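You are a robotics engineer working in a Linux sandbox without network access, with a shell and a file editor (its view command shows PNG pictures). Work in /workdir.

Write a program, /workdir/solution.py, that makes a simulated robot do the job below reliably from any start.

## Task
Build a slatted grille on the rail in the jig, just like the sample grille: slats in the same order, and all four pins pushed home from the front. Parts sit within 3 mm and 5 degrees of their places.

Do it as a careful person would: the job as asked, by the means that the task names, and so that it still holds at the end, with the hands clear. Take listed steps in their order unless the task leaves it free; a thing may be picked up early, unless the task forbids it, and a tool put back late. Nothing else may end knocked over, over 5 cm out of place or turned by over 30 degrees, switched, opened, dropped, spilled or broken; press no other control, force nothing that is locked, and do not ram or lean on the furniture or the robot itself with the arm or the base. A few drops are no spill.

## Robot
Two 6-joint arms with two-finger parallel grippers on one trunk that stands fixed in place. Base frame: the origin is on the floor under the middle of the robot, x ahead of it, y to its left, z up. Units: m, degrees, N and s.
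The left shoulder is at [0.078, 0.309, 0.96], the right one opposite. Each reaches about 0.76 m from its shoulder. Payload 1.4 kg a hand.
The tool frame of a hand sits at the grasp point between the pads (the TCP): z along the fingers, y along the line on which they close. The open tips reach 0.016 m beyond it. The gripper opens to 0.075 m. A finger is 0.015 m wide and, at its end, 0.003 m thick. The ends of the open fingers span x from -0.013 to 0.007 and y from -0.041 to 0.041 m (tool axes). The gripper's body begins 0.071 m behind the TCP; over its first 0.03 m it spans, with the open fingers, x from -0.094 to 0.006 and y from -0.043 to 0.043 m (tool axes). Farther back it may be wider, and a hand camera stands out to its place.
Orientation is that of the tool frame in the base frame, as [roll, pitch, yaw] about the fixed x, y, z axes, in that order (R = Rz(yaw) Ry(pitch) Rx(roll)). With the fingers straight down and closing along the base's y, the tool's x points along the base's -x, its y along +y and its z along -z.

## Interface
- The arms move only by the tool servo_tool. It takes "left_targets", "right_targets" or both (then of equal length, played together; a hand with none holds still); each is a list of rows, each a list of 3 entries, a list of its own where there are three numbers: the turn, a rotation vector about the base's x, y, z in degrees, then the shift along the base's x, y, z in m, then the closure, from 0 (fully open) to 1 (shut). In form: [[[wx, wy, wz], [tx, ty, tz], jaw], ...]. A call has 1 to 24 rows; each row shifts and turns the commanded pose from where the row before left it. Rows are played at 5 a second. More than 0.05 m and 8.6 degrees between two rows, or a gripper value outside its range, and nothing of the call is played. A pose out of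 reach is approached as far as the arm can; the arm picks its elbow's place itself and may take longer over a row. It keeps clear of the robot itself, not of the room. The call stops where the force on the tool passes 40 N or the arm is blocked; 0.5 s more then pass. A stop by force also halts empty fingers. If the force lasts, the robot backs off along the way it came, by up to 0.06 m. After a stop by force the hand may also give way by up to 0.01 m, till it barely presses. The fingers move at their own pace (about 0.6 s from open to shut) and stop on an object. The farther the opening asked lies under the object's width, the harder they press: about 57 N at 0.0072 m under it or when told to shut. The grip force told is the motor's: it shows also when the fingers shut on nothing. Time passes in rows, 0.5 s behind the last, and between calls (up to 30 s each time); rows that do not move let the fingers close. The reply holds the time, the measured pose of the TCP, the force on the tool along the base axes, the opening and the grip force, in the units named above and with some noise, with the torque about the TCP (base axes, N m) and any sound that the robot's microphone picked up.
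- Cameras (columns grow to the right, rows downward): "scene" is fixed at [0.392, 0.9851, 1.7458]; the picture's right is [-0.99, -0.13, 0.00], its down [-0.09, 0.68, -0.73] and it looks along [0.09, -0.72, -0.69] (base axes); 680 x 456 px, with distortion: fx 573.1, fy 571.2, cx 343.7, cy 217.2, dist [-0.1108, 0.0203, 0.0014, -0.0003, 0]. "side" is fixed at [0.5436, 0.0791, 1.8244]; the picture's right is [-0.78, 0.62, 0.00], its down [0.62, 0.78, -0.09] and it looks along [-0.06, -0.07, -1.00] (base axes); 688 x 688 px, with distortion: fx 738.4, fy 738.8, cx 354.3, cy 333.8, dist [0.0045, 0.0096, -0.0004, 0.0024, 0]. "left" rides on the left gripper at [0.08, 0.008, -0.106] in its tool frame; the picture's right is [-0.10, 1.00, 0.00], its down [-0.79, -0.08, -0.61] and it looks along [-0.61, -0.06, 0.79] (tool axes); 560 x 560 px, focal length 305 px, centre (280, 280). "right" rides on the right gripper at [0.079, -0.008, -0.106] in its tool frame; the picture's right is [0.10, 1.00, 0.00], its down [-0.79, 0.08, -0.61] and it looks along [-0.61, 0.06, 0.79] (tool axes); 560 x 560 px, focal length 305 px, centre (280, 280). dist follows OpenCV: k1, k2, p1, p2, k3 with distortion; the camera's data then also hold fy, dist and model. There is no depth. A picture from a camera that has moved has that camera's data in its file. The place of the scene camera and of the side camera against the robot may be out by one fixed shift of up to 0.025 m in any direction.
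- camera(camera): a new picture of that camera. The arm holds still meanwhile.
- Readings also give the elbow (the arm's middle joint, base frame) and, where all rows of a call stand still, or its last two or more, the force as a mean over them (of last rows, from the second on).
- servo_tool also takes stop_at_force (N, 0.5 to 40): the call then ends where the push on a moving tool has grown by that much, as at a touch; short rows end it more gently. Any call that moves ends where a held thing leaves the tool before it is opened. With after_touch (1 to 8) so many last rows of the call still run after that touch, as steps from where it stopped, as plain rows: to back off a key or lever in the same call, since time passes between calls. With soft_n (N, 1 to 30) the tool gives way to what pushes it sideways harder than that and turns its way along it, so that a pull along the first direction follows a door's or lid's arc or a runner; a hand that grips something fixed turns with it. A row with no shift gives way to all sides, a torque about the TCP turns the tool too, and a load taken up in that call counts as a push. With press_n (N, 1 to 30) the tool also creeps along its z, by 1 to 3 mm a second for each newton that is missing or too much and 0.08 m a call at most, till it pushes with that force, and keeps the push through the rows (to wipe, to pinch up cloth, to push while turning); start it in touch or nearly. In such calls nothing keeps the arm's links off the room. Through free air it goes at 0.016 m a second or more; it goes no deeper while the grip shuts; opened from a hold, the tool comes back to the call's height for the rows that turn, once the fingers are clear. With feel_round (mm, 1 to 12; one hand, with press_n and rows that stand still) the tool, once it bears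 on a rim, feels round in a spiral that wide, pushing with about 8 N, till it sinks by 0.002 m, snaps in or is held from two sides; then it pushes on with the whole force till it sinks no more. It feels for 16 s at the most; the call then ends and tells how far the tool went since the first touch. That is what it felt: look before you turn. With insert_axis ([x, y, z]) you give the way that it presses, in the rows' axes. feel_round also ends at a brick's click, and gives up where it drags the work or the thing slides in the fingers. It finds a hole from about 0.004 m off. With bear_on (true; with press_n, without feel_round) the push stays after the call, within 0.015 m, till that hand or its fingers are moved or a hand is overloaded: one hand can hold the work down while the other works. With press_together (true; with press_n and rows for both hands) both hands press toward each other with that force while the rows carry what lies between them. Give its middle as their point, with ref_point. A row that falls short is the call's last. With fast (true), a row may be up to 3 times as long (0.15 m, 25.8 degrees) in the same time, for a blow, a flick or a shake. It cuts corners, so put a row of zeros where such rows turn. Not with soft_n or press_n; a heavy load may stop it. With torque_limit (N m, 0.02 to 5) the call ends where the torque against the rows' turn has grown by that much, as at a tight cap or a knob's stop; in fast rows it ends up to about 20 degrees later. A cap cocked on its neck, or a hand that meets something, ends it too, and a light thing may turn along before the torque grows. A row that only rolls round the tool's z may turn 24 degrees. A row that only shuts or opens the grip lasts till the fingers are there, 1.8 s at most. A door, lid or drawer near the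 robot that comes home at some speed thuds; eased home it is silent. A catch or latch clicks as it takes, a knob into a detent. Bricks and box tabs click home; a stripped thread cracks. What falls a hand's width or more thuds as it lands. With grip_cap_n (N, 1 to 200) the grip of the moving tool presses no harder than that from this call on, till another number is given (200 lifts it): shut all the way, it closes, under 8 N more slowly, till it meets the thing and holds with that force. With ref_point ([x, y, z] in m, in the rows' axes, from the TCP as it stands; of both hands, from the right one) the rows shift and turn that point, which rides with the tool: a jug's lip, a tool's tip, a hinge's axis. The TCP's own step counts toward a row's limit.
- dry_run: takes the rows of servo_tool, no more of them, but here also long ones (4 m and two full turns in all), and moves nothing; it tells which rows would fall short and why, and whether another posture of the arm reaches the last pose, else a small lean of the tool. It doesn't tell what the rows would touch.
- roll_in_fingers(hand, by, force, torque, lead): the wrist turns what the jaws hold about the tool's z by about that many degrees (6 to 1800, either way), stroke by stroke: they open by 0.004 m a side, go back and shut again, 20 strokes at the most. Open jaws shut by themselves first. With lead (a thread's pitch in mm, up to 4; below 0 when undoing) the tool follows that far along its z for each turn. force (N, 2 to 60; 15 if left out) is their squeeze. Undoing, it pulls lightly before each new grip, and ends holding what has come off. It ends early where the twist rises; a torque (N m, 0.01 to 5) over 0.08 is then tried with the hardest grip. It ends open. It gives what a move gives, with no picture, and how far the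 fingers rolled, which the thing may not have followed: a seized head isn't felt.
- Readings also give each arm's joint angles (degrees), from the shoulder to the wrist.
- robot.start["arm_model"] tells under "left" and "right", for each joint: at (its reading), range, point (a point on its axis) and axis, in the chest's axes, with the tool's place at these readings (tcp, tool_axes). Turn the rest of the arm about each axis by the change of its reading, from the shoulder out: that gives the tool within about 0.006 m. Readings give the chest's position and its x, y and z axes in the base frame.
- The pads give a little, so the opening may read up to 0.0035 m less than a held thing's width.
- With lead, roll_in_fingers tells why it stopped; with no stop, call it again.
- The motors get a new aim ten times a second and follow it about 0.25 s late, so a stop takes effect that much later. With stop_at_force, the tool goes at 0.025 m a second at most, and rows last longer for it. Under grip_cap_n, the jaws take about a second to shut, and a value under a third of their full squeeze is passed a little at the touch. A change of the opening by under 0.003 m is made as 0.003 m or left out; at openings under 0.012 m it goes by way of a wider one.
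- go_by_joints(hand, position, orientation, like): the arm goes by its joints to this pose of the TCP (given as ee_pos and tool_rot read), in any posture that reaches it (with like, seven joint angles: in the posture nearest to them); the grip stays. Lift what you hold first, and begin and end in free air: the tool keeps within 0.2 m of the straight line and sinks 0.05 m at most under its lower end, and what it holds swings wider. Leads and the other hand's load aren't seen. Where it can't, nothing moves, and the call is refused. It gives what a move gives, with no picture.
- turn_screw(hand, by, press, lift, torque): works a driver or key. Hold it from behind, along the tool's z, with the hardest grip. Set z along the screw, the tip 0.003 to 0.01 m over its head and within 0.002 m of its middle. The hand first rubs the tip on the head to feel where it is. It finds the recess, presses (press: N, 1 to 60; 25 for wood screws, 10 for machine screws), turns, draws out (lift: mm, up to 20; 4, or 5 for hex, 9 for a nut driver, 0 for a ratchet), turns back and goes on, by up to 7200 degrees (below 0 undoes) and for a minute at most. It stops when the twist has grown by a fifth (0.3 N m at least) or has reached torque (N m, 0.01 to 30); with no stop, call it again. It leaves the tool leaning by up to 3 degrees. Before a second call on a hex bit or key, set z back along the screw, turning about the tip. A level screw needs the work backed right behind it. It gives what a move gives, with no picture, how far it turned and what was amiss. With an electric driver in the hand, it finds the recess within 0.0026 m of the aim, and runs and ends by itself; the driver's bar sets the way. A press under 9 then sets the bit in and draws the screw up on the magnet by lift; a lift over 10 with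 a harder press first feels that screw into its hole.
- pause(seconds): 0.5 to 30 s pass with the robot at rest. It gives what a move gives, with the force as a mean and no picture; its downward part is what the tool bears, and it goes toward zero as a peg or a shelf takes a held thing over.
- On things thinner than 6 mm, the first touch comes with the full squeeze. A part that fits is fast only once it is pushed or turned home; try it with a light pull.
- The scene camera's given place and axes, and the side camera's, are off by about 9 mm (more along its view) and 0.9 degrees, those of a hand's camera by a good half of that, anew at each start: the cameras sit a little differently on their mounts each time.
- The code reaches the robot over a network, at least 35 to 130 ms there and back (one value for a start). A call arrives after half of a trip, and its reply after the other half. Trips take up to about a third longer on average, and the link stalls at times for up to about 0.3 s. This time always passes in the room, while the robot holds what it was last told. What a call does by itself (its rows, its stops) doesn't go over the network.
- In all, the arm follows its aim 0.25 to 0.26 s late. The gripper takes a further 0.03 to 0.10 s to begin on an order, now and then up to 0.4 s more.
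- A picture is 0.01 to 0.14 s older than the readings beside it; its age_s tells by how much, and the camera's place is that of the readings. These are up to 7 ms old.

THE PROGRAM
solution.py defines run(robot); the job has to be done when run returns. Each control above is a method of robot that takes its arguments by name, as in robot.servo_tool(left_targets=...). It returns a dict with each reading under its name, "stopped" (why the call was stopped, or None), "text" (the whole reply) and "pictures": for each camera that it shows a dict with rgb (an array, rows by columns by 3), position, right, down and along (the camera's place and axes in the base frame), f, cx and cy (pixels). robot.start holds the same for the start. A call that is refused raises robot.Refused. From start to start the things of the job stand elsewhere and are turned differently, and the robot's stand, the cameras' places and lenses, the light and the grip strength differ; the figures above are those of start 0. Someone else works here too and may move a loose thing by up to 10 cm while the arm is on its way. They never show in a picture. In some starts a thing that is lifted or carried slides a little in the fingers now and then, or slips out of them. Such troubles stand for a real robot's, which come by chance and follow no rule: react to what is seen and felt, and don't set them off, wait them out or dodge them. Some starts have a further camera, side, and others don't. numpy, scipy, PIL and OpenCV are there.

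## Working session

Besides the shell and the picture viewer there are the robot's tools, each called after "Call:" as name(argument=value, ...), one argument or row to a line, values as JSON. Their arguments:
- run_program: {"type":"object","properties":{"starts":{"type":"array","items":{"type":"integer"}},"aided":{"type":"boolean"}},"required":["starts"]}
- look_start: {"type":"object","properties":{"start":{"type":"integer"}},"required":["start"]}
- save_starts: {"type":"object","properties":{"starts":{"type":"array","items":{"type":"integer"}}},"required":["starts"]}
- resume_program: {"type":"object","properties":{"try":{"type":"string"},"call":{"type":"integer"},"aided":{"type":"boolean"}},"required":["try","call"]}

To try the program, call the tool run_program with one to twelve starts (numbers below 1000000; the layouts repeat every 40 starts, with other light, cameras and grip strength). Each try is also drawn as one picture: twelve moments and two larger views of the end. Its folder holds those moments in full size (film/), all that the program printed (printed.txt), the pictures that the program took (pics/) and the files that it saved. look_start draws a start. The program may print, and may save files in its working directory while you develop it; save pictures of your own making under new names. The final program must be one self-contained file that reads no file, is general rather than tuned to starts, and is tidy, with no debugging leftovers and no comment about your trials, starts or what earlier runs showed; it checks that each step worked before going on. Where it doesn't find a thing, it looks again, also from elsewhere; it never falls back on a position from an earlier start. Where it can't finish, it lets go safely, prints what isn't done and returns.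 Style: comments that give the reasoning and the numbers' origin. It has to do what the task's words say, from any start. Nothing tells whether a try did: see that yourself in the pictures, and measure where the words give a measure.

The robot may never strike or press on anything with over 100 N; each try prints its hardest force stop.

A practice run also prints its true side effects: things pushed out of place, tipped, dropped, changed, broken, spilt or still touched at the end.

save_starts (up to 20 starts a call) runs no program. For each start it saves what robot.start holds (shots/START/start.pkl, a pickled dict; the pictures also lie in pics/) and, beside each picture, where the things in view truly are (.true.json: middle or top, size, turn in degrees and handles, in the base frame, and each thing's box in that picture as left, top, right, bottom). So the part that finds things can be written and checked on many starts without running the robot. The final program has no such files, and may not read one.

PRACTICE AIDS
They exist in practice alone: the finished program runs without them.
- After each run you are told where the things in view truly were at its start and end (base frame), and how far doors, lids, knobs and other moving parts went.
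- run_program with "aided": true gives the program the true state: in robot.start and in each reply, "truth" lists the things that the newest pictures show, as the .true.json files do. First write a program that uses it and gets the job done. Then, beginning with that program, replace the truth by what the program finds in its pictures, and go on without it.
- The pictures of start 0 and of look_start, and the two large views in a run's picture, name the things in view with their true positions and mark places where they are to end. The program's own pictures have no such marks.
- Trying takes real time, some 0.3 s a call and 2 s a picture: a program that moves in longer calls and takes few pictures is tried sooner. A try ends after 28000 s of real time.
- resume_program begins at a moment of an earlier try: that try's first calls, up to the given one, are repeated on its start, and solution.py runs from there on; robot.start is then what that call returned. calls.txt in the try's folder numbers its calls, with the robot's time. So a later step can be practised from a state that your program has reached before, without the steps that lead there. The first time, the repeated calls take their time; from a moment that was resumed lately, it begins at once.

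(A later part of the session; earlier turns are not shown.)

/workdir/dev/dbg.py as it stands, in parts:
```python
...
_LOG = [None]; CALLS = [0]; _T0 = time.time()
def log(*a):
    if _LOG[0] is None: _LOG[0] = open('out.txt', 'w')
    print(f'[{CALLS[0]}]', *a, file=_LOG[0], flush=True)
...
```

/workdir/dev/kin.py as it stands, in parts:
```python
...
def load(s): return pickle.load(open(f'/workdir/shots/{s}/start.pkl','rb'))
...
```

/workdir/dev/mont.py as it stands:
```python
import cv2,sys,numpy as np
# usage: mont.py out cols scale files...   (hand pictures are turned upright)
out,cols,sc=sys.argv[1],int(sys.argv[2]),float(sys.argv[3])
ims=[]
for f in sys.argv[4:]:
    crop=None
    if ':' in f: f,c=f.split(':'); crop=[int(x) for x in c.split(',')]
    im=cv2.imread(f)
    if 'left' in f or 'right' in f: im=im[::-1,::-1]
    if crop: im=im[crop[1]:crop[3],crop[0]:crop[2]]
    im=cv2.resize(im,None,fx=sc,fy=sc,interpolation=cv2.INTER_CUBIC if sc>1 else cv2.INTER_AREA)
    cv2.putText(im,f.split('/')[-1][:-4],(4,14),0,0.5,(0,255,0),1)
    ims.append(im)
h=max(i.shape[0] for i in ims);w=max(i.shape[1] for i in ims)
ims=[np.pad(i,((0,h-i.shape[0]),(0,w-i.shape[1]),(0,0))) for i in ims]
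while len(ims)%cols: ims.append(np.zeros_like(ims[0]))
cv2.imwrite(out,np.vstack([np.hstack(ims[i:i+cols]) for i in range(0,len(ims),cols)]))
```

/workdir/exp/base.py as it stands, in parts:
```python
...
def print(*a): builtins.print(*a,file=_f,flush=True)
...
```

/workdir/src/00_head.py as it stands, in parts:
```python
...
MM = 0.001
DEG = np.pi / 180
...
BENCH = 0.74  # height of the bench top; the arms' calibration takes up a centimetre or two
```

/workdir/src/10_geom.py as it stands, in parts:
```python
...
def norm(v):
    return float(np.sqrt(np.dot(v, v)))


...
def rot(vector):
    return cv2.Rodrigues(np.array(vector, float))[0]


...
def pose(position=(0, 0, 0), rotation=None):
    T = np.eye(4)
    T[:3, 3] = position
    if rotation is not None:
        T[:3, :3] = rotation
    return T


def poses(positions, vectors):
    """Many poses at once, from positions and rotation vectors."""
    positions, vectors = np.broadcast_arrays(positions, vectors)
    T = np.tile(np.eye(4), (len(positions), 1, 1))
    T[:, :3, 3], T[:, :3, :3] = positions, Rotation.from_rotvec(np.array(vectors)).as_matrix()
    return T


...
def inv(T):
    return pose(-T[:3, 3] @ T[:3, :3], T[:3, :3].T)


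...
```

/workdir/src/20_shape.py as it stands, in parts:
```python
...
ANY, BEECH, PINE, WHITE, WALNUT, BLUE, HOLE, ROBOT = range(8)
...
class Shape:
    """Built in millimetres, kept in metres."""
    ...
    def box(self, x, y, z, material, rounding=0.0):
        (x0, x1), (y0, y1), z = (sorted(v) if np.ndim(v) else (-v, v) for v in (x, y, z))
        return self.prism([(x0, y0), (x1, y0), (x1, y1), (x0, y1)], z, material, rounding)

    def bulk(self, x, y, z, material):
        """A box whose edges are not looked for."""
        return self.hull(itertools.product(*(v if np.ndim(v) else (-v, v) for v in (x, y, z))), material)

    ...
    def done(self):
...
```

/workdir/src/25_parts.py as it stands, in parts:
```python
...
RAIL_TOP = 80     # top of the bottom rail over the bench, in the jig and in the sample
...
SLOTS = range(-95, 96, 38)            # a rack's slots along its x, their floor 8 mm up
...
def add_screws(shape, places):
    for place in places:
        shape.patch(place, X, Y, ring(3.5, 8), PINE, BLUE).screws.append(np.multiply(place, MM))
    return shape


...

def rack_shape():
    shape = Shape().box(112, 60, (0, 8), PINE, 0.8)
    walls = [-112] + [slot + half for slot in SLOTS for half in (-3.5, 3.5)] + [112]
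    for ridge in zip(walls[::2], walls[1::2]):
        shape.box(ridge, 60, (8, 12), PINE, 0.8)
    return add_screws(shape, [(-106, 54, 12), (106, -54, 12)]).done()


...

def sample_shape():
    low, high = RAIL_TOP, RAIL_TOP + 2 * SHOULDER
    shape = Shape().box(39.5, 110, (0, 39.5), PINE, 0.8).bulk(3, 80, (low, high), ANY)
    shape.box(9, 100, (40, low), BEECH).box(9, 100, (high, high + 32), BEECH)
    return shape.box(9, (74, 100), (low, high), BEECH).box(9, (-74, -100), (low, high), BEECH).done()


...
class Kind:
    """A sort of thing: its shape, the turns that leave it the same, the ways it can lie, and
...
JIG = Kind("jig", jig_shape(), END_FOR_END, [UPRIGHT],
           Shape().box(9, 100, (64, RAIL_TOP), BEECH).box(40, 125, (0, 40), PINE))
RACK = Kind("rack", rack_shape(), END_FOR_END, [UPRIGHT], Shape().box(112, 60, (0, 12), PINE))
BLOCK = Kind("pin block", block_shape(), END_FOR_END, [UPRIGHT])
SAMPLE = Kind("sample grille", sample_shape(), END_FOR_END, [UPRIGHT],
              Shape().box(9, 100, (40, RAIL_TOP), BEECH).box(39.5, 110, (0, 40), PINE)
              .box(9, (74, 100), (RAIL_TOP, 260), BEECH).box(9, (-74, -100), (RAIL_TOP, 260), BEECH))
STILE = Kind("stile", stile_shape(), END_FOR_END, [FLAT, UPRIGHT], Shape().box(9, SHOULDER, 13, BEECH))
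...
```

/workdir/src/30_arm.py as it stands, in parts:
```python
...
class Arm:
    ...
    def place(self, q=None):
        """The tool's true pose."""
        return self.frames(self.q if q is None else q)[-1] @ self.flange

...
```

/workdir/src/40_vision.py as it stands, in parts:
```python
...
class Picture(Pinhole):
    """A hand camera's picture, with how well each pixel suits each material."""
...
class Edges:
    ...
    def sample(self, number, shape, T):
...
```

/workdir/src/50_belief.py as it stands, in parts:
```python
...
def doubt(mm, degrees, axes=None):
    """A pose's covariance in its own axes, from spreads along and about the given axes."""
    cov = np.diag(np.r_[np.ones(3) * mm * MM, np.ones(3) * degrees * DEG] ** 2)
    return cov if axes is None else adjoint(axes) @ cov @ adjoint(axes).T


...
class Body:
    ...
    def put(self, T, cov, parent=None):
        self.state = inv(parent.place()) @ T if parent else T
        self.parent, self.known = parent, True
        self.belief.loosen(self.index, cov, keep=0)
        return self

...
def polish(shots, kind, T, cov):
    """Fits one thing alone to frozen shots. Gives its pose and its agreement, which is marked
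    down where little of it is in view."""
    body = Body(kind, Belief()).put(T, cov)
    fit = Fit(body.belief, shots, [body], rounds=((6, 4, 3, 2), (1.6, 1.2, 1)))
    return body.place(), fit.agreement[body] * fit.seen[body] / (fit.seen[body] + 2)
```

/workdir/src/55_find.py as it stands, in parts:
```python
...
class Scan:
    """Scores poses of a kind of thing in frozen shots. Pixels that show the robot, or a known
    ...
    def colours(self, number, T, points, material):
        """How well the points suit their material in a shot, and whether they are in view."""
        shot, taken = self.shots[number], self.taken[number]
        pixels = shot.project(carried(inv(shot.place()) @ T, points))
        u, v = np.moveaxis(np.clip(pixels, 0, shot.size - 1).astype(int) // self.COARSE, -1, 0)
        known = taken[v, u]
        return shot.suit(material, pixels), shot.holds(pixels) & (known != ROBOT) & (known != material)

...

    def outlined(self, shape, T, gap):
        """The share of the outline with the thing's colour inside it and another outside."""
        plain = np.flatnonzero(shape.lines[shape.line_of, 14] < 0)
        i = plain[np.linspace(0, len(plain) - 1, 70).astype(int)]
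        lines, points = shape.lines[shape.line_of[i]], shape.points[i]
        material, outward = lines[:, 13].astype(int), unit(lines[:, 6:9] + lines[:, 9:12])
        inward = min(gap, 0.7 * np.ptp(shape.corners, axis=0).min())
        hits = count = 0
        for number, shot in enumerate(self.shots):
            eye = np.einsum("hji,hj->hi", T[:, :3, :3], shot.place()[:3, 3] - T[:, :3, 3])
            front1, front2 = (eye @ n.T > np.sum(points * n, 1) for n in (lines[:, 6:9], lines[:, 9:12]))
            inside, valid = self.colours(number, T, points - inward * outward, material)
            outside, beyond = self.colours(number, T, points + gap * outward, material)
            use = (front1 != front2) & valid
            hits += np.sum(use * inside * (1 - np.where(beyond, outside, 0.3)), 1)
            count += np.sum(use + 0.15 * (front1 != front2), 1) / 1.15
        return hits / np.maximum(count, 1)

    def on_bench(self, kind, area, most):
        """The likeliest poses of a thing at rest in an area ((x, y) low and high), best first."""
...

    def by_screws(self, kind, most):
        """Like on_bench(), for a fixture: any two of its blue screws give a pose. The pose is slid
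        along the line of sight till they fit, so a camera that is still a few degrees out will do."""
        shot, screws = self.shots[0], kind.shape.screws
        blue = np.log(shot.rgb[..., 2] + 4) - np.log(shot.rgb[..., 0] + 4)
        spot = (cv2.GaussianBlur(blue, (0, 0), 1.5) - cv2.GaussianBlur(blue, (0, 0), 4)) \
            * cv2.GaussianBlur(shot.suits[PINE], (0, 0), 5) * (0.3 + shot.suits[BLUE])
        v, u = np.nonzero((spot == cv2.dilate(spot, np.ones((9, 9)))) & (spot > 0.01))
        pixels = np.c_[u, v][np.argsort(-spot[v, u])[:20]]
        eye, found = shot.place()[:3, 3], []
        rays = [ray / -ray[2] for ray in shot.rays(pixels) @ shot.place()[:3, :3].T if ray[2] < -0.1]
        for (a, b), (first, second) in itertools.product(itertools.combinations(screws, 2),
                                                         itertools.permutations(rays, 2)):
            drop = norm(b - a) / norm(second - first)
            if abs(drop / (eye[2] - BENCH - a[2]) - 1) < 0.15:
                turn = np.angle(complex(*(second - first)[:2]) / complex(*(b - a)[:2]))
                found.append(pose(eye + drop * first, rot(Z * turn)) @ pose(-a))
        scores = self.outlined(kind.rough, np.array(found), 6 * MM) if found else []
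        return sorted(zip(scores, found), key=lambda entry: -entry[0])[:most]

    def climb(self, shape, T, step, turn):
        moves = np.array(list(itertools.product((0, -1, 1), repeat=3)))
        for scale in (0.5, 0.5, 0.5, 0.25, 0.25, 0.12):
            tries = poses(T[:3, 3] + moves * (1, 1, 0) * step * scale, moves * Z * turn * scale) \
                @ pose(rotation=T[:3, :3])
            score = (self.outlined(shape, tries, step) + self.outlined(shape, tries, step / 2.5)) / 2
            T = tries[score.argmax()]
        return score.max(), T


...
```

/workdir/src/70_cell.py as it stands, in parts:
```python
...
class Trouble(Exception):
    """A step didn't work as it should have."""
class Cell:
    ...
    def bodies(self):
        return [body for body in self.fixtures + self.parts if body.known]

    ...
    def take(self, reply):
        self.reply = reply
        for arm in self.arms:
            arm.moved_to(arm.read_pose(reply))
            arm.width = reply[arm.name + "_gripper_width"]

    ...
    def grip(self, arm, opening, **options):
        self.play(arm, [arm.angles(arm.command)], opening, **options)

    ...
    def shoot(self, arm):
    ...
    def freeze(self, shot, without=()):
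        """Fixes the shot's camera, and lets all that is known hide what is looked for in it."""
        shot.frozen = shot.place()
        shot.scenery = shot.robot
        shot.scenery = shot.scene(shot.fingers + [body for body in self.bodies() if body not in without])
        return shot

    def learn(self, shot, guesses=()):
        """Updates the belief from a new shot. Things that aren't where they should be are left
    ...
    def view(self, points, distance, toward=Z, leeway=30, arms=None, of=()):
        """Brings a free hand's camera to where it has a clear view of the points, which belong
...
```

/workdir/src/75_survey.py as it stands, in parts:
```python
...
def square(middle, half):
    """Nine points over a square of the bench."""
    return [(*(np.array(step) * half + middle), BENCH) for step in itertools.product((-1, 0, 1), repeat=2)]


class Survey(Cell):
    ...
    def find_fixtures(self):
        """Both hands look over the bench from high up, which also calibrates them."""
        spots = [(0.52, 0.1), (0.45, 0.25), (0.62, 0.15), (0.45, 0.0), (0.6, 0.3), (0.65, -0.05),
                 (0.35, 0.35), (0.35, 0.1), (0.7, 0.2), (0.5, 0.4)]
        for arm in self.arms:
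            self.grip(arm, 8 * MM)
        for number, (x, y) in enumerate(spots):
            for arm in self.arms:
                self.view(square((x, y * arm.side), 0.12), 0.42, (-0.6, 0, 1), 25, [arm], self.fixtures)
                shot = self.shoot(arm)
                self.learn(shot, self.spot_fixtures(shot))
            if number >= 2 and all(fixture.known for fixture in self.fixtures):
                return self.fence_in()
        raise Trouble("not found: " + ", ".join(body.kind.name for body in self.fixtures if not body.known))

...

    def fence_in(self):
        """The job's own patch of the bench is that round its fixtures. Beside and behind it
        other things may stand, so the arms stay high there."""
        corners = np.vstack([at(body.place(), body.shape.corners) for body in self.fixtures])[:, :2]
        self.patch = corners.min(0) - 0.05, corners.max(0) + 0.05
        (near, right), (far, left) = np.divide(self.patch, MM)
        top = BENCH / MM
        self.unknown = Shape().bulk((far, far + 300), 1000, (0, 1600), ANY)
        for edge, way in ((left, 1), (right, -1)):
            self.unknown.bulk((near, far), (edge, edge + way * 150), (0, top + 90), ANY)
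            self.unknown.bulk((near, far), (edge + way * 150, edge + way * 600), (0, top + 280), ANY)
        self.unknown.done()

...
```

View /workdir/dev/a.png

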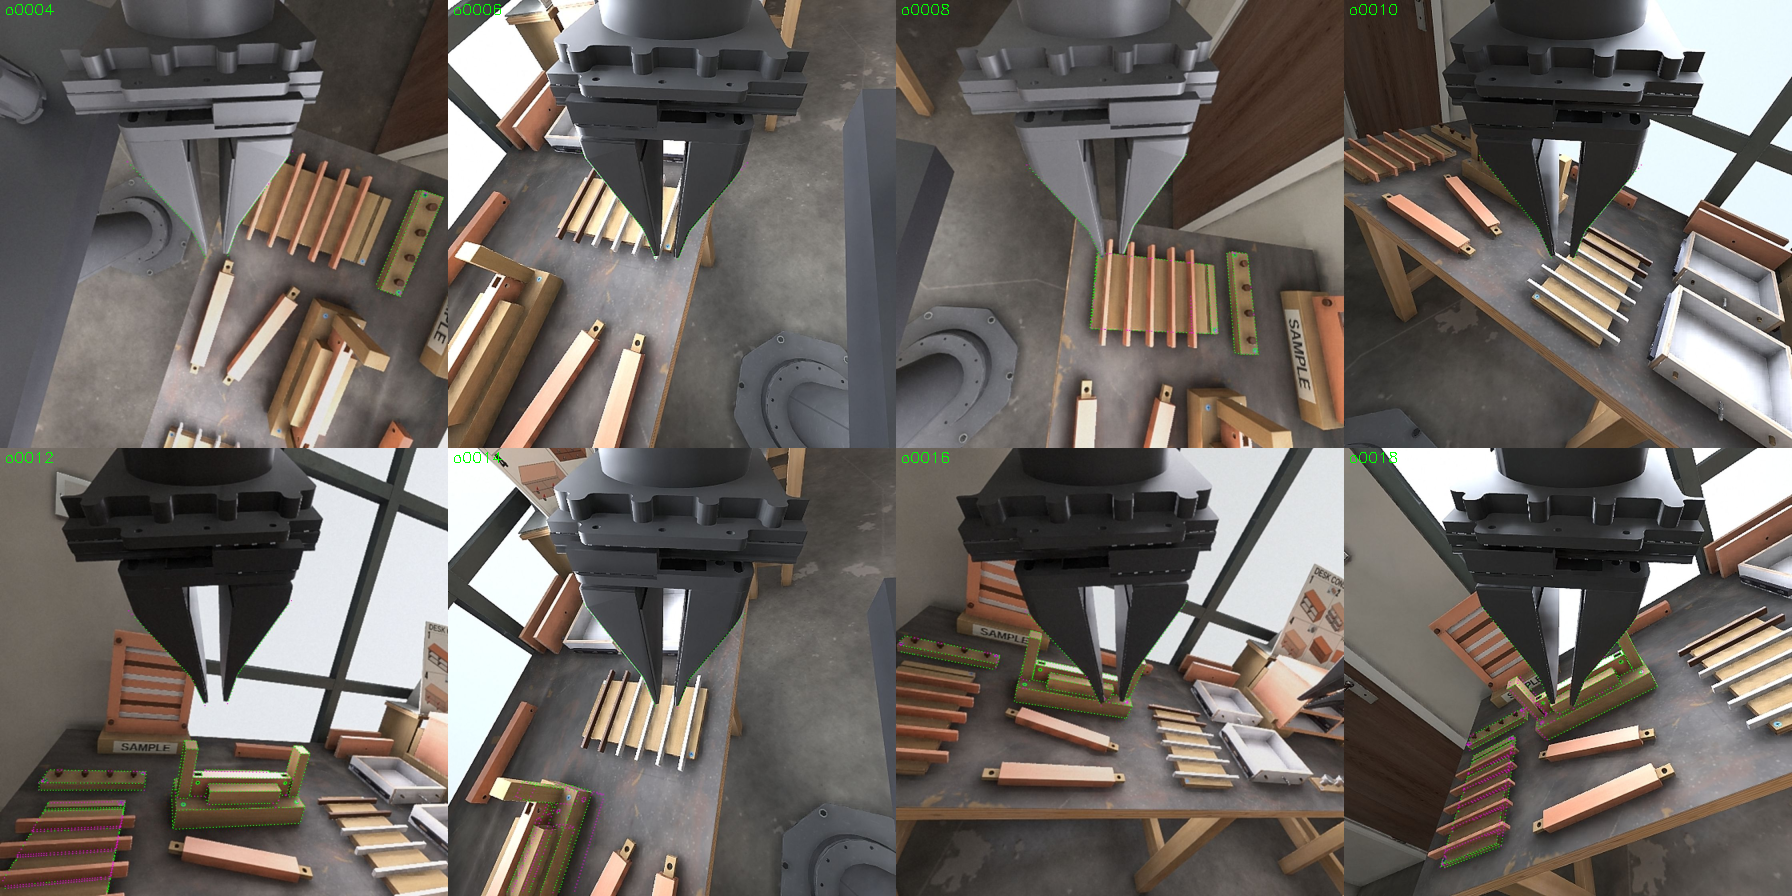

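```bash
cd /workdir; cat > dev/lib.py <<'E'
import glob,types,numpy as np,cv2,pickle,os,sys
def source(): return ''.join(open(f).read() for f in sorted(glob.glob('/workdir/src/*.py')))+open('/workdir/dev/dbg.py').read()
_p=f'/tmp/sol_dev.py'; open(_p,'w').write(source())
S=types.ModuleType('S'); sys.modules['S']=S; exec(compile(source(),_p,'exec'),S.__dict__)
def tile(ims,cols,out='/workdir/dev/a.png'):
    ims=list(ims)
    while len(ims)%cols: ims.append(np.zeros_like(ims[0]))
    cv2.imwrite(out,np.vstack([np.hstack(ims[i:i+cols]) for i in range(0,len(ims),cols)]))
class Done(Exception): pass
class Replay:
    "hands out a run's pictures in order, whatever is asked"
    Refused=RuntimeError
    def __init__(s,run):
        s.dir='/workdir/runs/'+run; s.start,s.rec=pickle.load(open(s.dir+'/rec.pkl','rb')); s.i=0
        d='/tmp/rp/'+run; os.makedirs(d,exist_ok=True); os.chdir(d); S._LOG[0]=None
    def shots(s,c,first=0,last=10**9):
        for n,name,k,r in s.rec:
            if not first<n<=last: continue
            S.CALLS[0]=n
            if name=='camera':
                cam=k['camera']; s.now={'pictures':{cam:dict(r['pictures'][cam],rgb=cv2.imread(f'{s.dir}/pics/{n:03d}_{cam}.png')[:,:,::-1])}}
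                yield c.shoot(c.arms[cam=='right'])
            else: c.take(r)
    def camera(s,camera): return s.now
E
python3 dev/mont.py dev/a.png 3 0.5 runs/009_start17/o002[13].jpg runs/009_start28/o0020.jpg;  grep "sample" runs/009_start{17,28}/out.txt | grep -v False | cut -c1-120; grep "^\[12\]" runs/009_start5/out.txt | cut -c1-150
```

```text
runs/009_start17/out.txt:[8] spot sample grille 0.57 0.91 [0.6554 0.2594] True
runs/009_start17/out.txt:[10] spot sample grille 0.52 0.83 [0.6616 0.3466] True
runs/009_start17/out.txt:[18] spot sample grille 0.57 0.74 [0.654  0.2776] True
runs/009_start17/out.txt:[21] sample [1, 1, 1, 3, 1, 3, 3, 1, 4, 4, 3] -0.091915846
runs/009_start17/out.txt:[23] sample [3, 1, 4, 1, 3, 3, 1, 3, 1, 4, 1] 0.076837435
runs/009_start17/out.txt:[25] sample None 0
runs/009_start17/out.txt:[27] sample [1, 1, 1, 1, 1, 3, 3, 3, 4, 4, 3] -0.10184684
runs/009_start17/out.txt:[29] sample None 0
runs/009_start17/out.txt:    o=c.read_sample()
runs/009_start17/out.txt:  File "solution.py", line 1453, in read_sample
runs/009_start17/out.txt:    raise Trouble("the sample's slats can't be told apart")
runs/009_start17/out.txt:<run_path>.Trouble: the sample's slats can't be told apart
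runs/009_start28/out.txt:[6] spot sample grille 0.61 0.94 [0.7844 0.2834] True
runs/009_start28/out.txt:[6] spot sample grille 0.45 0.71 [0.855 0.24 ] True
runs/009_start28/out.txt:[10] spot sample grille 0.51 0.66 [0.816  0.1816] True
runs/009_start28/out.txt:[16] sample [1, 3, 1, 3, 1, 4, 1, 3, 4, 3, 1] 0.08534071
runs/009_start28/out.txt:[18] sample [3, 1, 1, 3, 3, 1, 1, 1, 4, 4, 3] -0.025769442
runs/009_start28/out.txt:[20] sample [3, 1, 3, 3, 3, 1, 1, 1, 4, 4, 1] -0.14542304
runs/009_start28/out.txt:[22] sample [1, 3, 1, 1, 3, 1, 4, 1, 3, 4, 3] 0.11371839
runs/009_start28/out.txt:[24] sample [1, 3, 1, 1, 3, 1, 4, 1, 3, 4, 3] 0.048430145
runs/009_start28/out.txt:    o=c.read_sample()
runs/009_start28/out.txt:  File "solution.py", line 1453, in read_sample
runs/009_start28/out.txt:    raise Trouble("the sample's slats can't be told apart")
runs/009_start28/out.txt:<run_path>.Trouble: the sample's slats can't be told apart
[12] spot jig 0.51 0.9 [0.5948 0.0142] True
[12] spot jig 0.48 0.69 [0.5948 0.0142] True
[12] spot jig 0.31 0.21 [ 0.676  -0.1422] False
[12] spot sample grille 0.44 0.57 [0.741 0.186] False
[12] spot sample grille 0.37 0.51 [0.8116 0.288 ] False
[12] spot sample grille 0.37 0.59 [0.843 0.102] False
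[12] spot pin block 0.72 0.78 [0.6753 0.2858] True
[12] spot pin block 0.71 0.0 [0.6753 0.2858] False
[12]  pic l cam [-7.5 -2.5  1.1  0.6 -1.1 -0.5] F:0.92 F:0.95 ji:0.91 ra:0.48 pibl:0.74
[12] view right cost 1.8
```

View /workdir/dev/a.png

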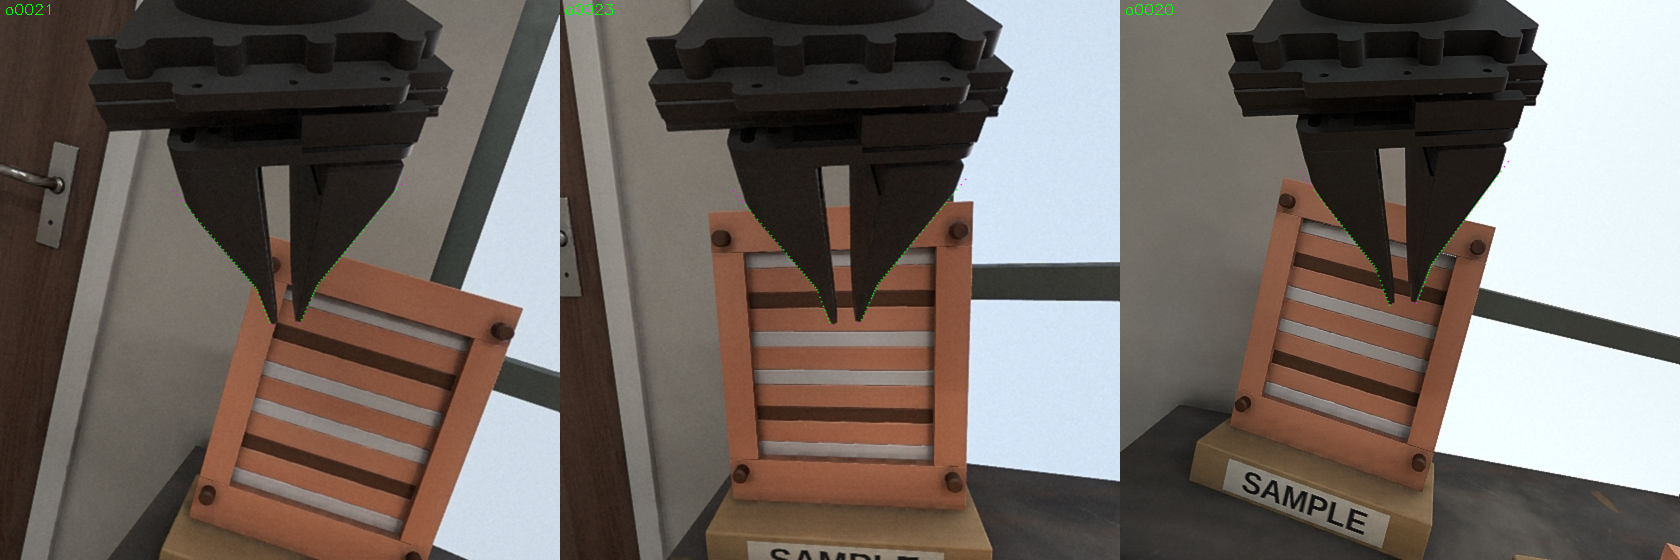

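```bash
cd /workdir; cat > dev/ed.py <<'E'
import glob
def path(n): return glob.glob(f'/workdir/src/{n}*.py')[0] if n[0].isdigit() else '/workdir/'+n
def sub(n,a,b):
    p=path(n); s=open(p).read(); assert s.count(a)>=1,('missing',n,a[:70]); open(p,'w').write(s.replace(a,b))
def cut(n,a,z,b):
    "replaces from a up to (not including) z; z=None: to the end"
    p=path(n); s=open(p).read(); i=s.index(a); j=len(s) if z is None else s.index(z,i+1); open(p,'w').write(s[:i]+b+s[j:])
E
cat > /tmp/e.py <<'E'
from ed import *
cut('55','    def by_screws','    def climb','''    def by_screws(self, kind, most):
        """Like on_bench(), for a fixture: it is turned about each blue spot that may be its screw."""
        shot, eye = self.shots[0], self.shots[0].place()[:3, 3]
        blue = np.log(shot.rgb[..., 2] + 4) - np.log(shot.rgb[..., 0] + 4)
        spot = (cv2.GaussianBlur(blue, (0, 0), 1.5) - cv2.GaussianBlur(blue, (0, 0), 4)) \\
            * cv2.GaussianBlur(shot.suits[PINE], (0, 0), 5) * (0.3 + shot.suits[BLUE])
        v, u = np.nonzero((spot == cv2.dilate(spot, np.ones((9, 9)))) & (spot > 0.01))
        rays = shot.rays(np.c_[u, v][np.argsort(-spot[v, u])[:16]]) @ shot.place()[:3, :3].T
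        turns, found = np.outer(np.arange(0, 360, 2) * DEG, Z), []
        for ray in rays[rays[:, 2] < -0.1]:
            T = np.vstack([poses(eye + ray * (BENCH + screw[2] - eye[2]) / ray[2], turns) @ pose(-screw)
                           for screw in kind.shape.screws if screw[0] < 0])
            score = self.outlined(kind.rough, T, 8 * MM)
            found.append((score.max(), T[score.argmax()]))
        return sorted(found, key=lambda entry: -entry[0])[:most]

''')
cut('25','def rack_shape','def sample_shape','''def rack_shape(veiled):
    """Until the parts are surveyed, a veil over each seat hides what a part there would hide."""
    shape = Shape().box(112, 60, (0, 8), PINE, 0.8)
    walls = [-112] + [slot + half for slot in SLOTS for half in (-3.5, 3.5)] + [112]
    for ridge in zip(walls[::2], walls[1::2]):
        shape.box(ridge, 60, (8, 12), PINE, 0.8)
    for slot in SLOTS if veiled else ():
        shape.bulk((slot - 2, slot + 2), 81, (12, 26), ROBOT)
    return add_screws(shape, [(-106, 54, 12), (106, -54, 12)]).done()


def block_shape():
    return add_screws(Shape().box(18, 90, (0, 16), PINE, 0.8), [(-12, 84, 16), (12, -84, 16)]).done()


''')
sub('25','RACK = Kind("rack", rack_shape(),','RACK = Kind("rack", rack_shape(veiled=True),')
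sub('25','''              Shape().box(9, 100, (40, RAIL_TOP), BEECH).box(39.5, 110, (0, 40), PINE)
              .box(9, (74, 100), (RAIL_TOP, 260), BEECH).box(9, (-74, -100), (RAIL_TOP, 260), BEECH))''','''              Shape().box(39.5, 110, (0, 40), PINE).box(9, 100, (40, 291), BEECH))''')
cut('75','        spots = [','    def fence_in','''        # Squares of the bench (x, y toward the hand's side) and how slantwise each is seen;
        # the slanting views are for the tall sample.
        views = [(0.5, 0.05, 0.3), (0.45, 0.27, 0.2), (0.8, 0.25, 1.1), (0.58, 0.25, 0.35), (0.55, -0.05, 0.5),
                 (0.38, 0.35, 0.1), (0.7, 0.1, 0.9), (0.36, 0.1, 0.1), (0.55, 0.42, 0.3), (0.85, -0.1, 1.3)]
        for arm in self.arms:
            self.grip(arm, 4 * MM)
        for number, (x, y, slant) in enumerate(views):
            for arm in self.arms:
                self.view(square((x, y * arm.side), 0.17), 0.44 * np.hypot(1, slant), (-slant, 0, 1), 12,
                          [arm], self.fixtures)
                self.survey(self.shoot(arm))
            if number >= 2 and all(fixture.known for fixture in self.fixtures):
                return self.fence_in()
        raise Trouble("not found: " + ", ".join(body.kind.name for body in self.fixtures if not body.known))

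    def survey(self, shot):
        """Spots the fixtures in a shot and learns from it. Known ones are looked for afresh too,
        since an arm that is not yet calibrated may be centimetres out."""
        self.freeze(shot, without=self.fixtures)
        guesses = {}
        for kind in (JIG, RACK, BLOCK, SAMPLE):
            scan = Scan([shot])
            rough = scan.on_bench(kind, self.WITHIN_REACH, 5) if kind is SAMPLE else scan.by_screws(kind, 5)
            fits = [(*polish([shot], kind, T, doubt(12, 3)), T, score) for score, T in rough if score > 0.25]
            for fitted, agreement, T, score in sorted(fits, key=lambda entry: -entry[1]):
                shown = scan.shown(kind.rough, fitted)
                if agreement > .6 and shown > .5: log("spot", kind.name, round(score, 2), round(agreement, 2), round(shown, 2), fitted[:3, 3])  #DBG
                if agreement < 0.8 or shown < 0.7 or abs(fitted[2, 3] - BENCH) > 0.05:
                    continue
                near = [body for body in self.bodies() if norm((body.place() - fitted)[:3, 3]) < 0.09]
                for body in near or [body for body in self.fixtures if not body.known]:
                    if body.kind is kind and body not in guesses:
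                        facing = body.place()[:3, 0] if body.known else X
                        fitted = max(fitted @ kind.same, key=lambda T: T[:3, 0] @ facing)
                        if not body.known:
                            flat = pose([*fitted[:2, 3], BENCH], rot(Z * np.arctan2(fitted[1, 0], fitted[0, 0])))
                            body.put(flat, doubt((60, 60, 0), (0, 0, 10)))
                        guesses[body] = inv(shot.place()) @ fitted
                        shot.scenery.append((kind.shape, guesses[body]))
                        break
        if guesses:
            self.learn(shot, guesses)

''')
sub('55','    def outlined(','''    def shown(self, shape, T):
        """The share of the thing's edges that is in view in the best of the shots."""
        return max(self.colours(n, T[None], shape.points, ROBOT)[1].mean() for n in range(len(self.shots)))

    def outlined(''')
sub('50','rounds=((6, 4, 3, 2), (1.6, 1.2, 1)))','rounds=((7, 5, 4), (3, 2.5, 2), (1.6, 1.2, 1)))')
E
PYTHONPATH=dev python3 /tmp/e.py
cat > dev/rp1.py <<'E'
from lib import *
for run in sys.argv[1:]:
    R=Replay(run);c=S.Survey(R);print('==',run)
    for i,shot in enumerate(R.shots(c)):
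        c.survey(shot)
        if i>=7:break
    os.system("cut -c1-110 out.txt | sed 's/spot //;s/sample grille/sample/' | grep -v 'pic' | tr '\n' ';'; echo; grep pic out.txt")
E
cd dev; time python3 rp1.py 009_start5 009_start17
```

```text
== 009_start5[ WARN:0@0.321] global loadsave.cpp:275 findDecoder imread_('/workdir/runs/009_start5/pics/004_left.png'): can't open/read file: check file path/integrity
Traceback (most recent call last):
  File "/workdir/dev/rp1.py", line 4, in <module>
    for i,shot in enumerate(R.shots(c)):
                  ~~~~~~~~~^^^^^^^^^^^^
  File "/workdir/dev/lib.py", line 21, in shots
    cam=k['camera']; s.now={'pictures':{cam:dict(r['pictures'][cam],rgb=cv2.imread(f'{s.dir}/pics/{n:03d}_{cam}.png')[:,:,::-1])}}
                                                                        ~~~~~~~~~~~~~~~~~~~~~~~~~~~~~~~~~~~~~~~~~~~~~^^^^^^^^^^
TypeError: 'NoneType' object is not subscriptable

real	0m0.494s
user	0m0.556s
sys	0m0.059s
```

```bash
cd /workdir; ls runs/009_start5/pics runs/009_start17/pics runs/008_start2/pics | tr '\n' ' '; df -h /workdir | tail -1; du -sh runs
```

```text
runs/008_start2/pics: 000_left.json 000_left.png 000_right.json 000_right.png 000_scene.json 000_scene.png 000_side.json 000_side.png 005_left.json 005_left.png 007_right.json 007_right.png 010_left.json 010_left.png 012_right.json 012_right.png 015_left.json 015_left.png 017_right.json 017_right.png  runs/009_start17/pics: 000_left.json 000_left.png 000_right.json 000_right.png 000_scene.json 000_scene.png 000_side.json 000_side.png 005_left.json 005_left.png 007_right.json 007_right.png 010_left.json 010_left.png 012_right.json 012_right.png 015_left.json 015_left.png 017_right.json 017_right.png 020_left.json 020_left.png 023_right.json 023_right.png 027_left.json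 027_left.png 029_left.json 029_left.png 032_left.json 032_left.png 034_left.json 034_left.png 036_left.json 036_left.png  runs/009_start5/pics: 000_left.json 000_left.png 000_right.json 000_right.png 000_scene.json 000_scene.png 000_side.json 000_side.png 005_left.json 005_left.png 007_right.json 007_right.png 010_left.json 010_left.png 012_right.json 012_right.png 015_left.json 015_left.png 017_right.json 017_right.png 020_left.json 020_left.png 022_right.json 022_right.png 025_left.json 025_left.png 028_right.json 028_right.png 030_left.json 030_left.png 033_right.json 033_right.png 035_left.json 035_left.png 038_right.json 038_right.png 040_left.json 040_left.png 043_right.json 043_right.png 047_left.json 047_left.png 050_right.json 050_right.png 053_left.json 053_left.png 056_right.json 056_right.png /dev/vda        252G  2.0G   80G   3% /
342M	runs
```

```bash
cd /workdir; head -8 runs/009_start5/calls.txt; cat > /tmp/e.py <<'E'
from ed import *
sub('dev/lib.py',"cv2.imread(f'{s.dir}/pics/{n:03d}_{cam}.png')","cv2.imread(s.files[n])")
sub('dev/lib.py',"        d='/tmp/rp/'","        F=sorted((f for f in glob.glob(s.dir+'/pics/*.png') if '/000_' not in f),key=lambda f:int(os.path.basename(f).split('_')[0])); s.files=dict(zip([r[0] for r in s.rec if r[1]=='camera'],F))\n        d='/tmp/rp/'")
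E
PYTHONPATH=dev python3 /tmp/e.py; cd dev; time python3 rp1.py 009_start5 009_start17
```

```text
1 1.2 s servo_tool
2 2.4 s servo_tool
3 6.6 s servo_tool
4 6.7 s camera
5 10.9 s servo_tool
6 10.9 s camera
7 13.2 s servo_tool
8 13.3 s camera
[4] jig 0.38 0.88 0.97 [0.5843 0.0238 0.7164];[4] jig 0.38 0.88 0.97 [0.5843 0.0239 0.7166];[4] rack 0.55 0.88 0.75 [0.485  0.2929 0.7295];[4] pin block 0.64 0.89 1.0 [0.6549 0.2946 0.7234];[4] pin block 0.7 0.89 1.0 [0.6544 0.2946 0.7242];[6] jig 0.53 0.94 0.67 [0.5988 0.0299 0.7404];[6] jig 0.44 0.94 0.67 [0.5988 0.0299 0.7403];[6] pin block 0.57 0.6 1.0 [ 0.5765 -0.0029  0.739 ];[8] rack 0.56 0.92 0.98 [0.5051 0.2945 0.7448];[8] rack 0.63 0.91 0.98 [0.5051 0.2945 0.7448];[8] pin block 0.72 0.9 1.0 [0.6748 0.2968 0.7457];[8] pin block 0.73 0.9 1.0 [0.675  0.2968 0.7455];[8] sample 0.48 0.87 0.53 [0.8241 0.2141 0.7449];[12] jig 0.53 0.9 1.0 [0.5838 0.0191 0.7352];[12] jig 0.49 0.9 1.0 [0.5836 0.0191 0.7353];[12] rack 0.49 0.74 0.58 [0.4903 0.2908 0.7353];[12] pin block 0.83 0.78 1.0 [0.6593 0.2885 0.7378];[12] pin block 0.76 0.78 1.0 [0.6583 0.2883 0.7385];[12] pin block 0.49 0.63 1.0 [0.6556 0.2912 0.7409];[12] sample 0.54 0.89 0.85 [0.8081 0.2027 0.736 ];[14] jig 0.52 0.95 0.56 [0.6026 0.0287 0.7422];[14] pin block 0.43 0.62 1.0 [ 0.703  -0.0611  0.7197];[16] jig 0.49 0.92 0.78 [0.5899 0.0198 0.7392];[16] jig 0.49 0.92 0.78 [0.5899 0.0198 0.7392];[16] pin block 0.54 0.68 0.83 [0.6569 0.3099 0.7429];[16] pin block 0.74 0.68 0.99 [0.6578 0.2889 0.7426];[16] sample 0.48 0.91 0.54 [0.8053 0.2039 0.7428];[18] jig 0.6 0.89 0.92 [0.5954 0.0367 0.7409];[18] jig 0.56 0.89 0.92 [0.5959 0.0369 0.7406];[18] rack 0.53 0.79 1.0 [0.5003 0.3153 0.741 ];[18] rack 0.61 0.68 1.0 [0.5049 0.3254 0.7345];[18] pin block 0.83 0.64 1.0 [0.6715 0.3125 0.7442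];[18] sample 0.57 0.71 0.71 [0.8142 0.2271 0.7447];[18] sample 0.51 0.69 1.0 [0.867  0.3546 0.7437];
[4]  pic l cam [ -4.8   1.8 -10.3   2.   -1.1   0.5] F:0.97 F:0.94 ji:0.89 ra:0.94 pibl:0.92
[8]  pic l cam [16.3 -2.6 -4.1  0.4  0.4  1.3] F:0.96 F:0.96 ji:0.94 ra:0.92 pibl:0.91
[12]  pic l cam [-2.3  2.4  0.8 -0.4  0.6 -0.4] F:0.94 F:0.96 ji:0.91 sagr:0.91 ra:0.85 pibl:0.82
[16]  pic l cam [-1.4  0.5  2.5 -0.1  0.2 -0.1] F:0.96 F:0.96 ji:0.93 sagr:0.95 ra:0.47 pibl:0.67
[18]  pic r cam [-5.8  3.2 -3.5 -0.3 -0.8 -1.5] F:0.99 F:0.90 ji:0.92 sagr:0.96 ra:0.86 pibl:0.69
[4] jig 0.51 0.93 1.0 [0.5032 0.0101 0.757 ];[4] jig 0.44 0.92 1.0 [0.5031 0.01   0.757 ];[4] jig 0.54 0.91 1.0 [0.5032 0.0101 0.757 ];[4] rack 0.54 0.81 1.0 [0.4082 0.2805 0.7447];[4] rack 0.48 0.81 1.0 [0.4082 0.2805 0.7447];[4] pin block 0.77 0.89 1.0 [0.5765 0.2789 0.7551];[4] pin block 0.76 0.89 1.0 [0.5766 0.2789 0.755 ];[6] jig 0.72 0.91 0.84 [0.4991 0.0216 0.7542];[6] rack 0.47 0.97 1.0 [ 0.4101 -0.2526  0.7481];[6] rack 0.68 0.97 1.0 [ 0.4101 -0.2526  0.7481];[8] rack 0.42 0.89 0.81 [0.3908 0.2824 0.7394];[8] rack 0.54 0.88 0.81 [0.3908 0.2823 0.7396];[8] pin block 0.66 0.8 1.0 [0.5584 0.2824 0.7416];[8] pin block 0.68 0.77 1.0 [0.5599 0.2825 0.7404];[8] pin block 0.49 0.66 1.0 [0.5772 0.2798 0.7256];[8] sample 0.6 0.92 0.81 [0.6656 0.2596 0.739 ];[10] jig 0.76 0.87 0.89 [0.4846 0.0294 0.7403];[10] jig 0.8 0.87 0.89 [0.4848 0.0297 0.7401];[10] jig 0.55 0.86 0.89 [0.4849 0.0297 0.74  ];[10] rack 0.5 0.93 1.0 [ 0.3926 -0.2424  0.7385];[10] pin block 0.45 0.73 1.0 [0.4899 0.2884 0.7362];[10] sample 0.46 0.88 0.55 [0.6544 0.2756 0.7441];[10] sample 0.41 0.61 0.75 [0.6513 0.3694 0.723 ];[12] jig 0.57 0.93 0.94 [0.4858 0.0251 0.739 ];[12] jig 0.36 0.93 0.94 [0.486  0.0251 0.7387];[12] jig 0.64 0.93 0.94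 [0.4858 0.0251 0.739 ];[12] rack 0.63 0.88 0.95 [0.39   0.2948 0.7394];[12] rack 0.39 0.67 0.53 [ 0.4189 -0.1987  0.7472];[12] pin block 0.7 0.89 1.0 [0.5573 0.2923 0.7436];[12] pin block 0.66 0.89 1.0 [0.5582 0.2935 0.7421];[12] sample 0.51 0.91 0.66 [0.6624 0.272  0.7393];[14] rack 0.5 0.93 0.9 [ 0.3849 -0.2544  0.7387];[14] rack 0.75 0.93 0.9 [ 0.3849 -0.2544  0.7387];[16] jig 0.62 0.95 1.0 [0.4878 0.0156 0.7404];[16] jig 0.61 0.95 1.0 [0.4878 0.0156 0.7405];[16] pin block 0.53 0.65 0.75 [ 0.6262 -0.68    0.7235];[18] jig 0.66 0.95 1.0 [0.4828 0.0174 0.7393];[18] jig 0.69 0.95 1.0 [0.4828 0.0174 0.7393];[18] rack 0.65 0.85 1.0 [0.3905 0.2937 0.7398];[18] rack 0.62 0.83 1.0 [0.3906 0.2942 0.7395];[18] sample 0.69 0.92 0.84 [0.6631 0.262  0.7412];[18] sample 0.48 0.7 0.75 [0.653  0.2319 0.7436];
[4]  pic l cam [-1.6 10.9  9.6 -1.2 -2.7  0.2] F:1.00 F:0.96 ji:0.93 ra:0.82 pibl:0.93
[6]  pic r cam [-13.2  -1.1   6.7   0.4  -1.3   0.4] F:0.97 F:0.94 ji:0.92 ra:0.97
[8]  pic l cam [ 1.7 -4.   0.8  0.4  0.   0.2] F:1.00 F:0.91 ji:0.96 sagr:0.94 ra:0.94 pibl:0.80
[10]  pic r cam [ 1.7 -2.8 -2.4 -0.3 -1.2  0.1] F:0.95 F:0.96 ji:0.87 sagr:0.91 ra:0.83 ra:0.90 pibl:0.62
[12]  pic l cam [ 4.4  0.2 -0.5  0.   0.2  0.7] F:0.75 F:0.87 ji:0.94 sagr:0.92 ra:0.90 ra:0.94 pibl:0.93
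[14]  pic r cam [-2.2  0.4 -2.8  0.4  0.7  0.4] F:0.93 F:0.95 ji:0.94 ra:0.96
[16]  pic l cam [ 1.9  2.2  1.3 -0.1 -0.1  0.3] F:0.79 F:0.93 ji:0.95 ra:0.84 pibl:0.96
[18]  pic r cam [-0.4  0.8  0.1 -0.7 -0.4 -0.6] F:0.93 F:1.00 ji:0.95 sagr:0.94 ra:0.88 ra:0.86 pibl:0.64
== 009_start5
== 009_start17
real	0m23.020s
user	0m28.591s
sys	0m0.778s
```

```bash
cd /workdir/dev; cat > cls.py <<'E'
from lib import *
ims=[[],[]]
for a in sys.argv[1:]:
    run,n=a.split(':');R=Replay(run);im=cv2.imread(R.files[int(n)]);p=S.Picture(dict(f=305,cx=280,cy=280,rgb=im[:,:,::-1]))
    ims[0].append(im[::-1,::-1][150:]);ims[1].append((np.dstack([p.suits[S.WHITE],p.suits[S.PINE],p.suits[S.BEECH]])*255).astype('u1')[::-1,::-1][150:])
tile(ims[0]+ims[1],len(ims[0]))
E
python3 cls.py 009_start5:14 009_start5:10 009_start17:14
```

```text
(no output)
```

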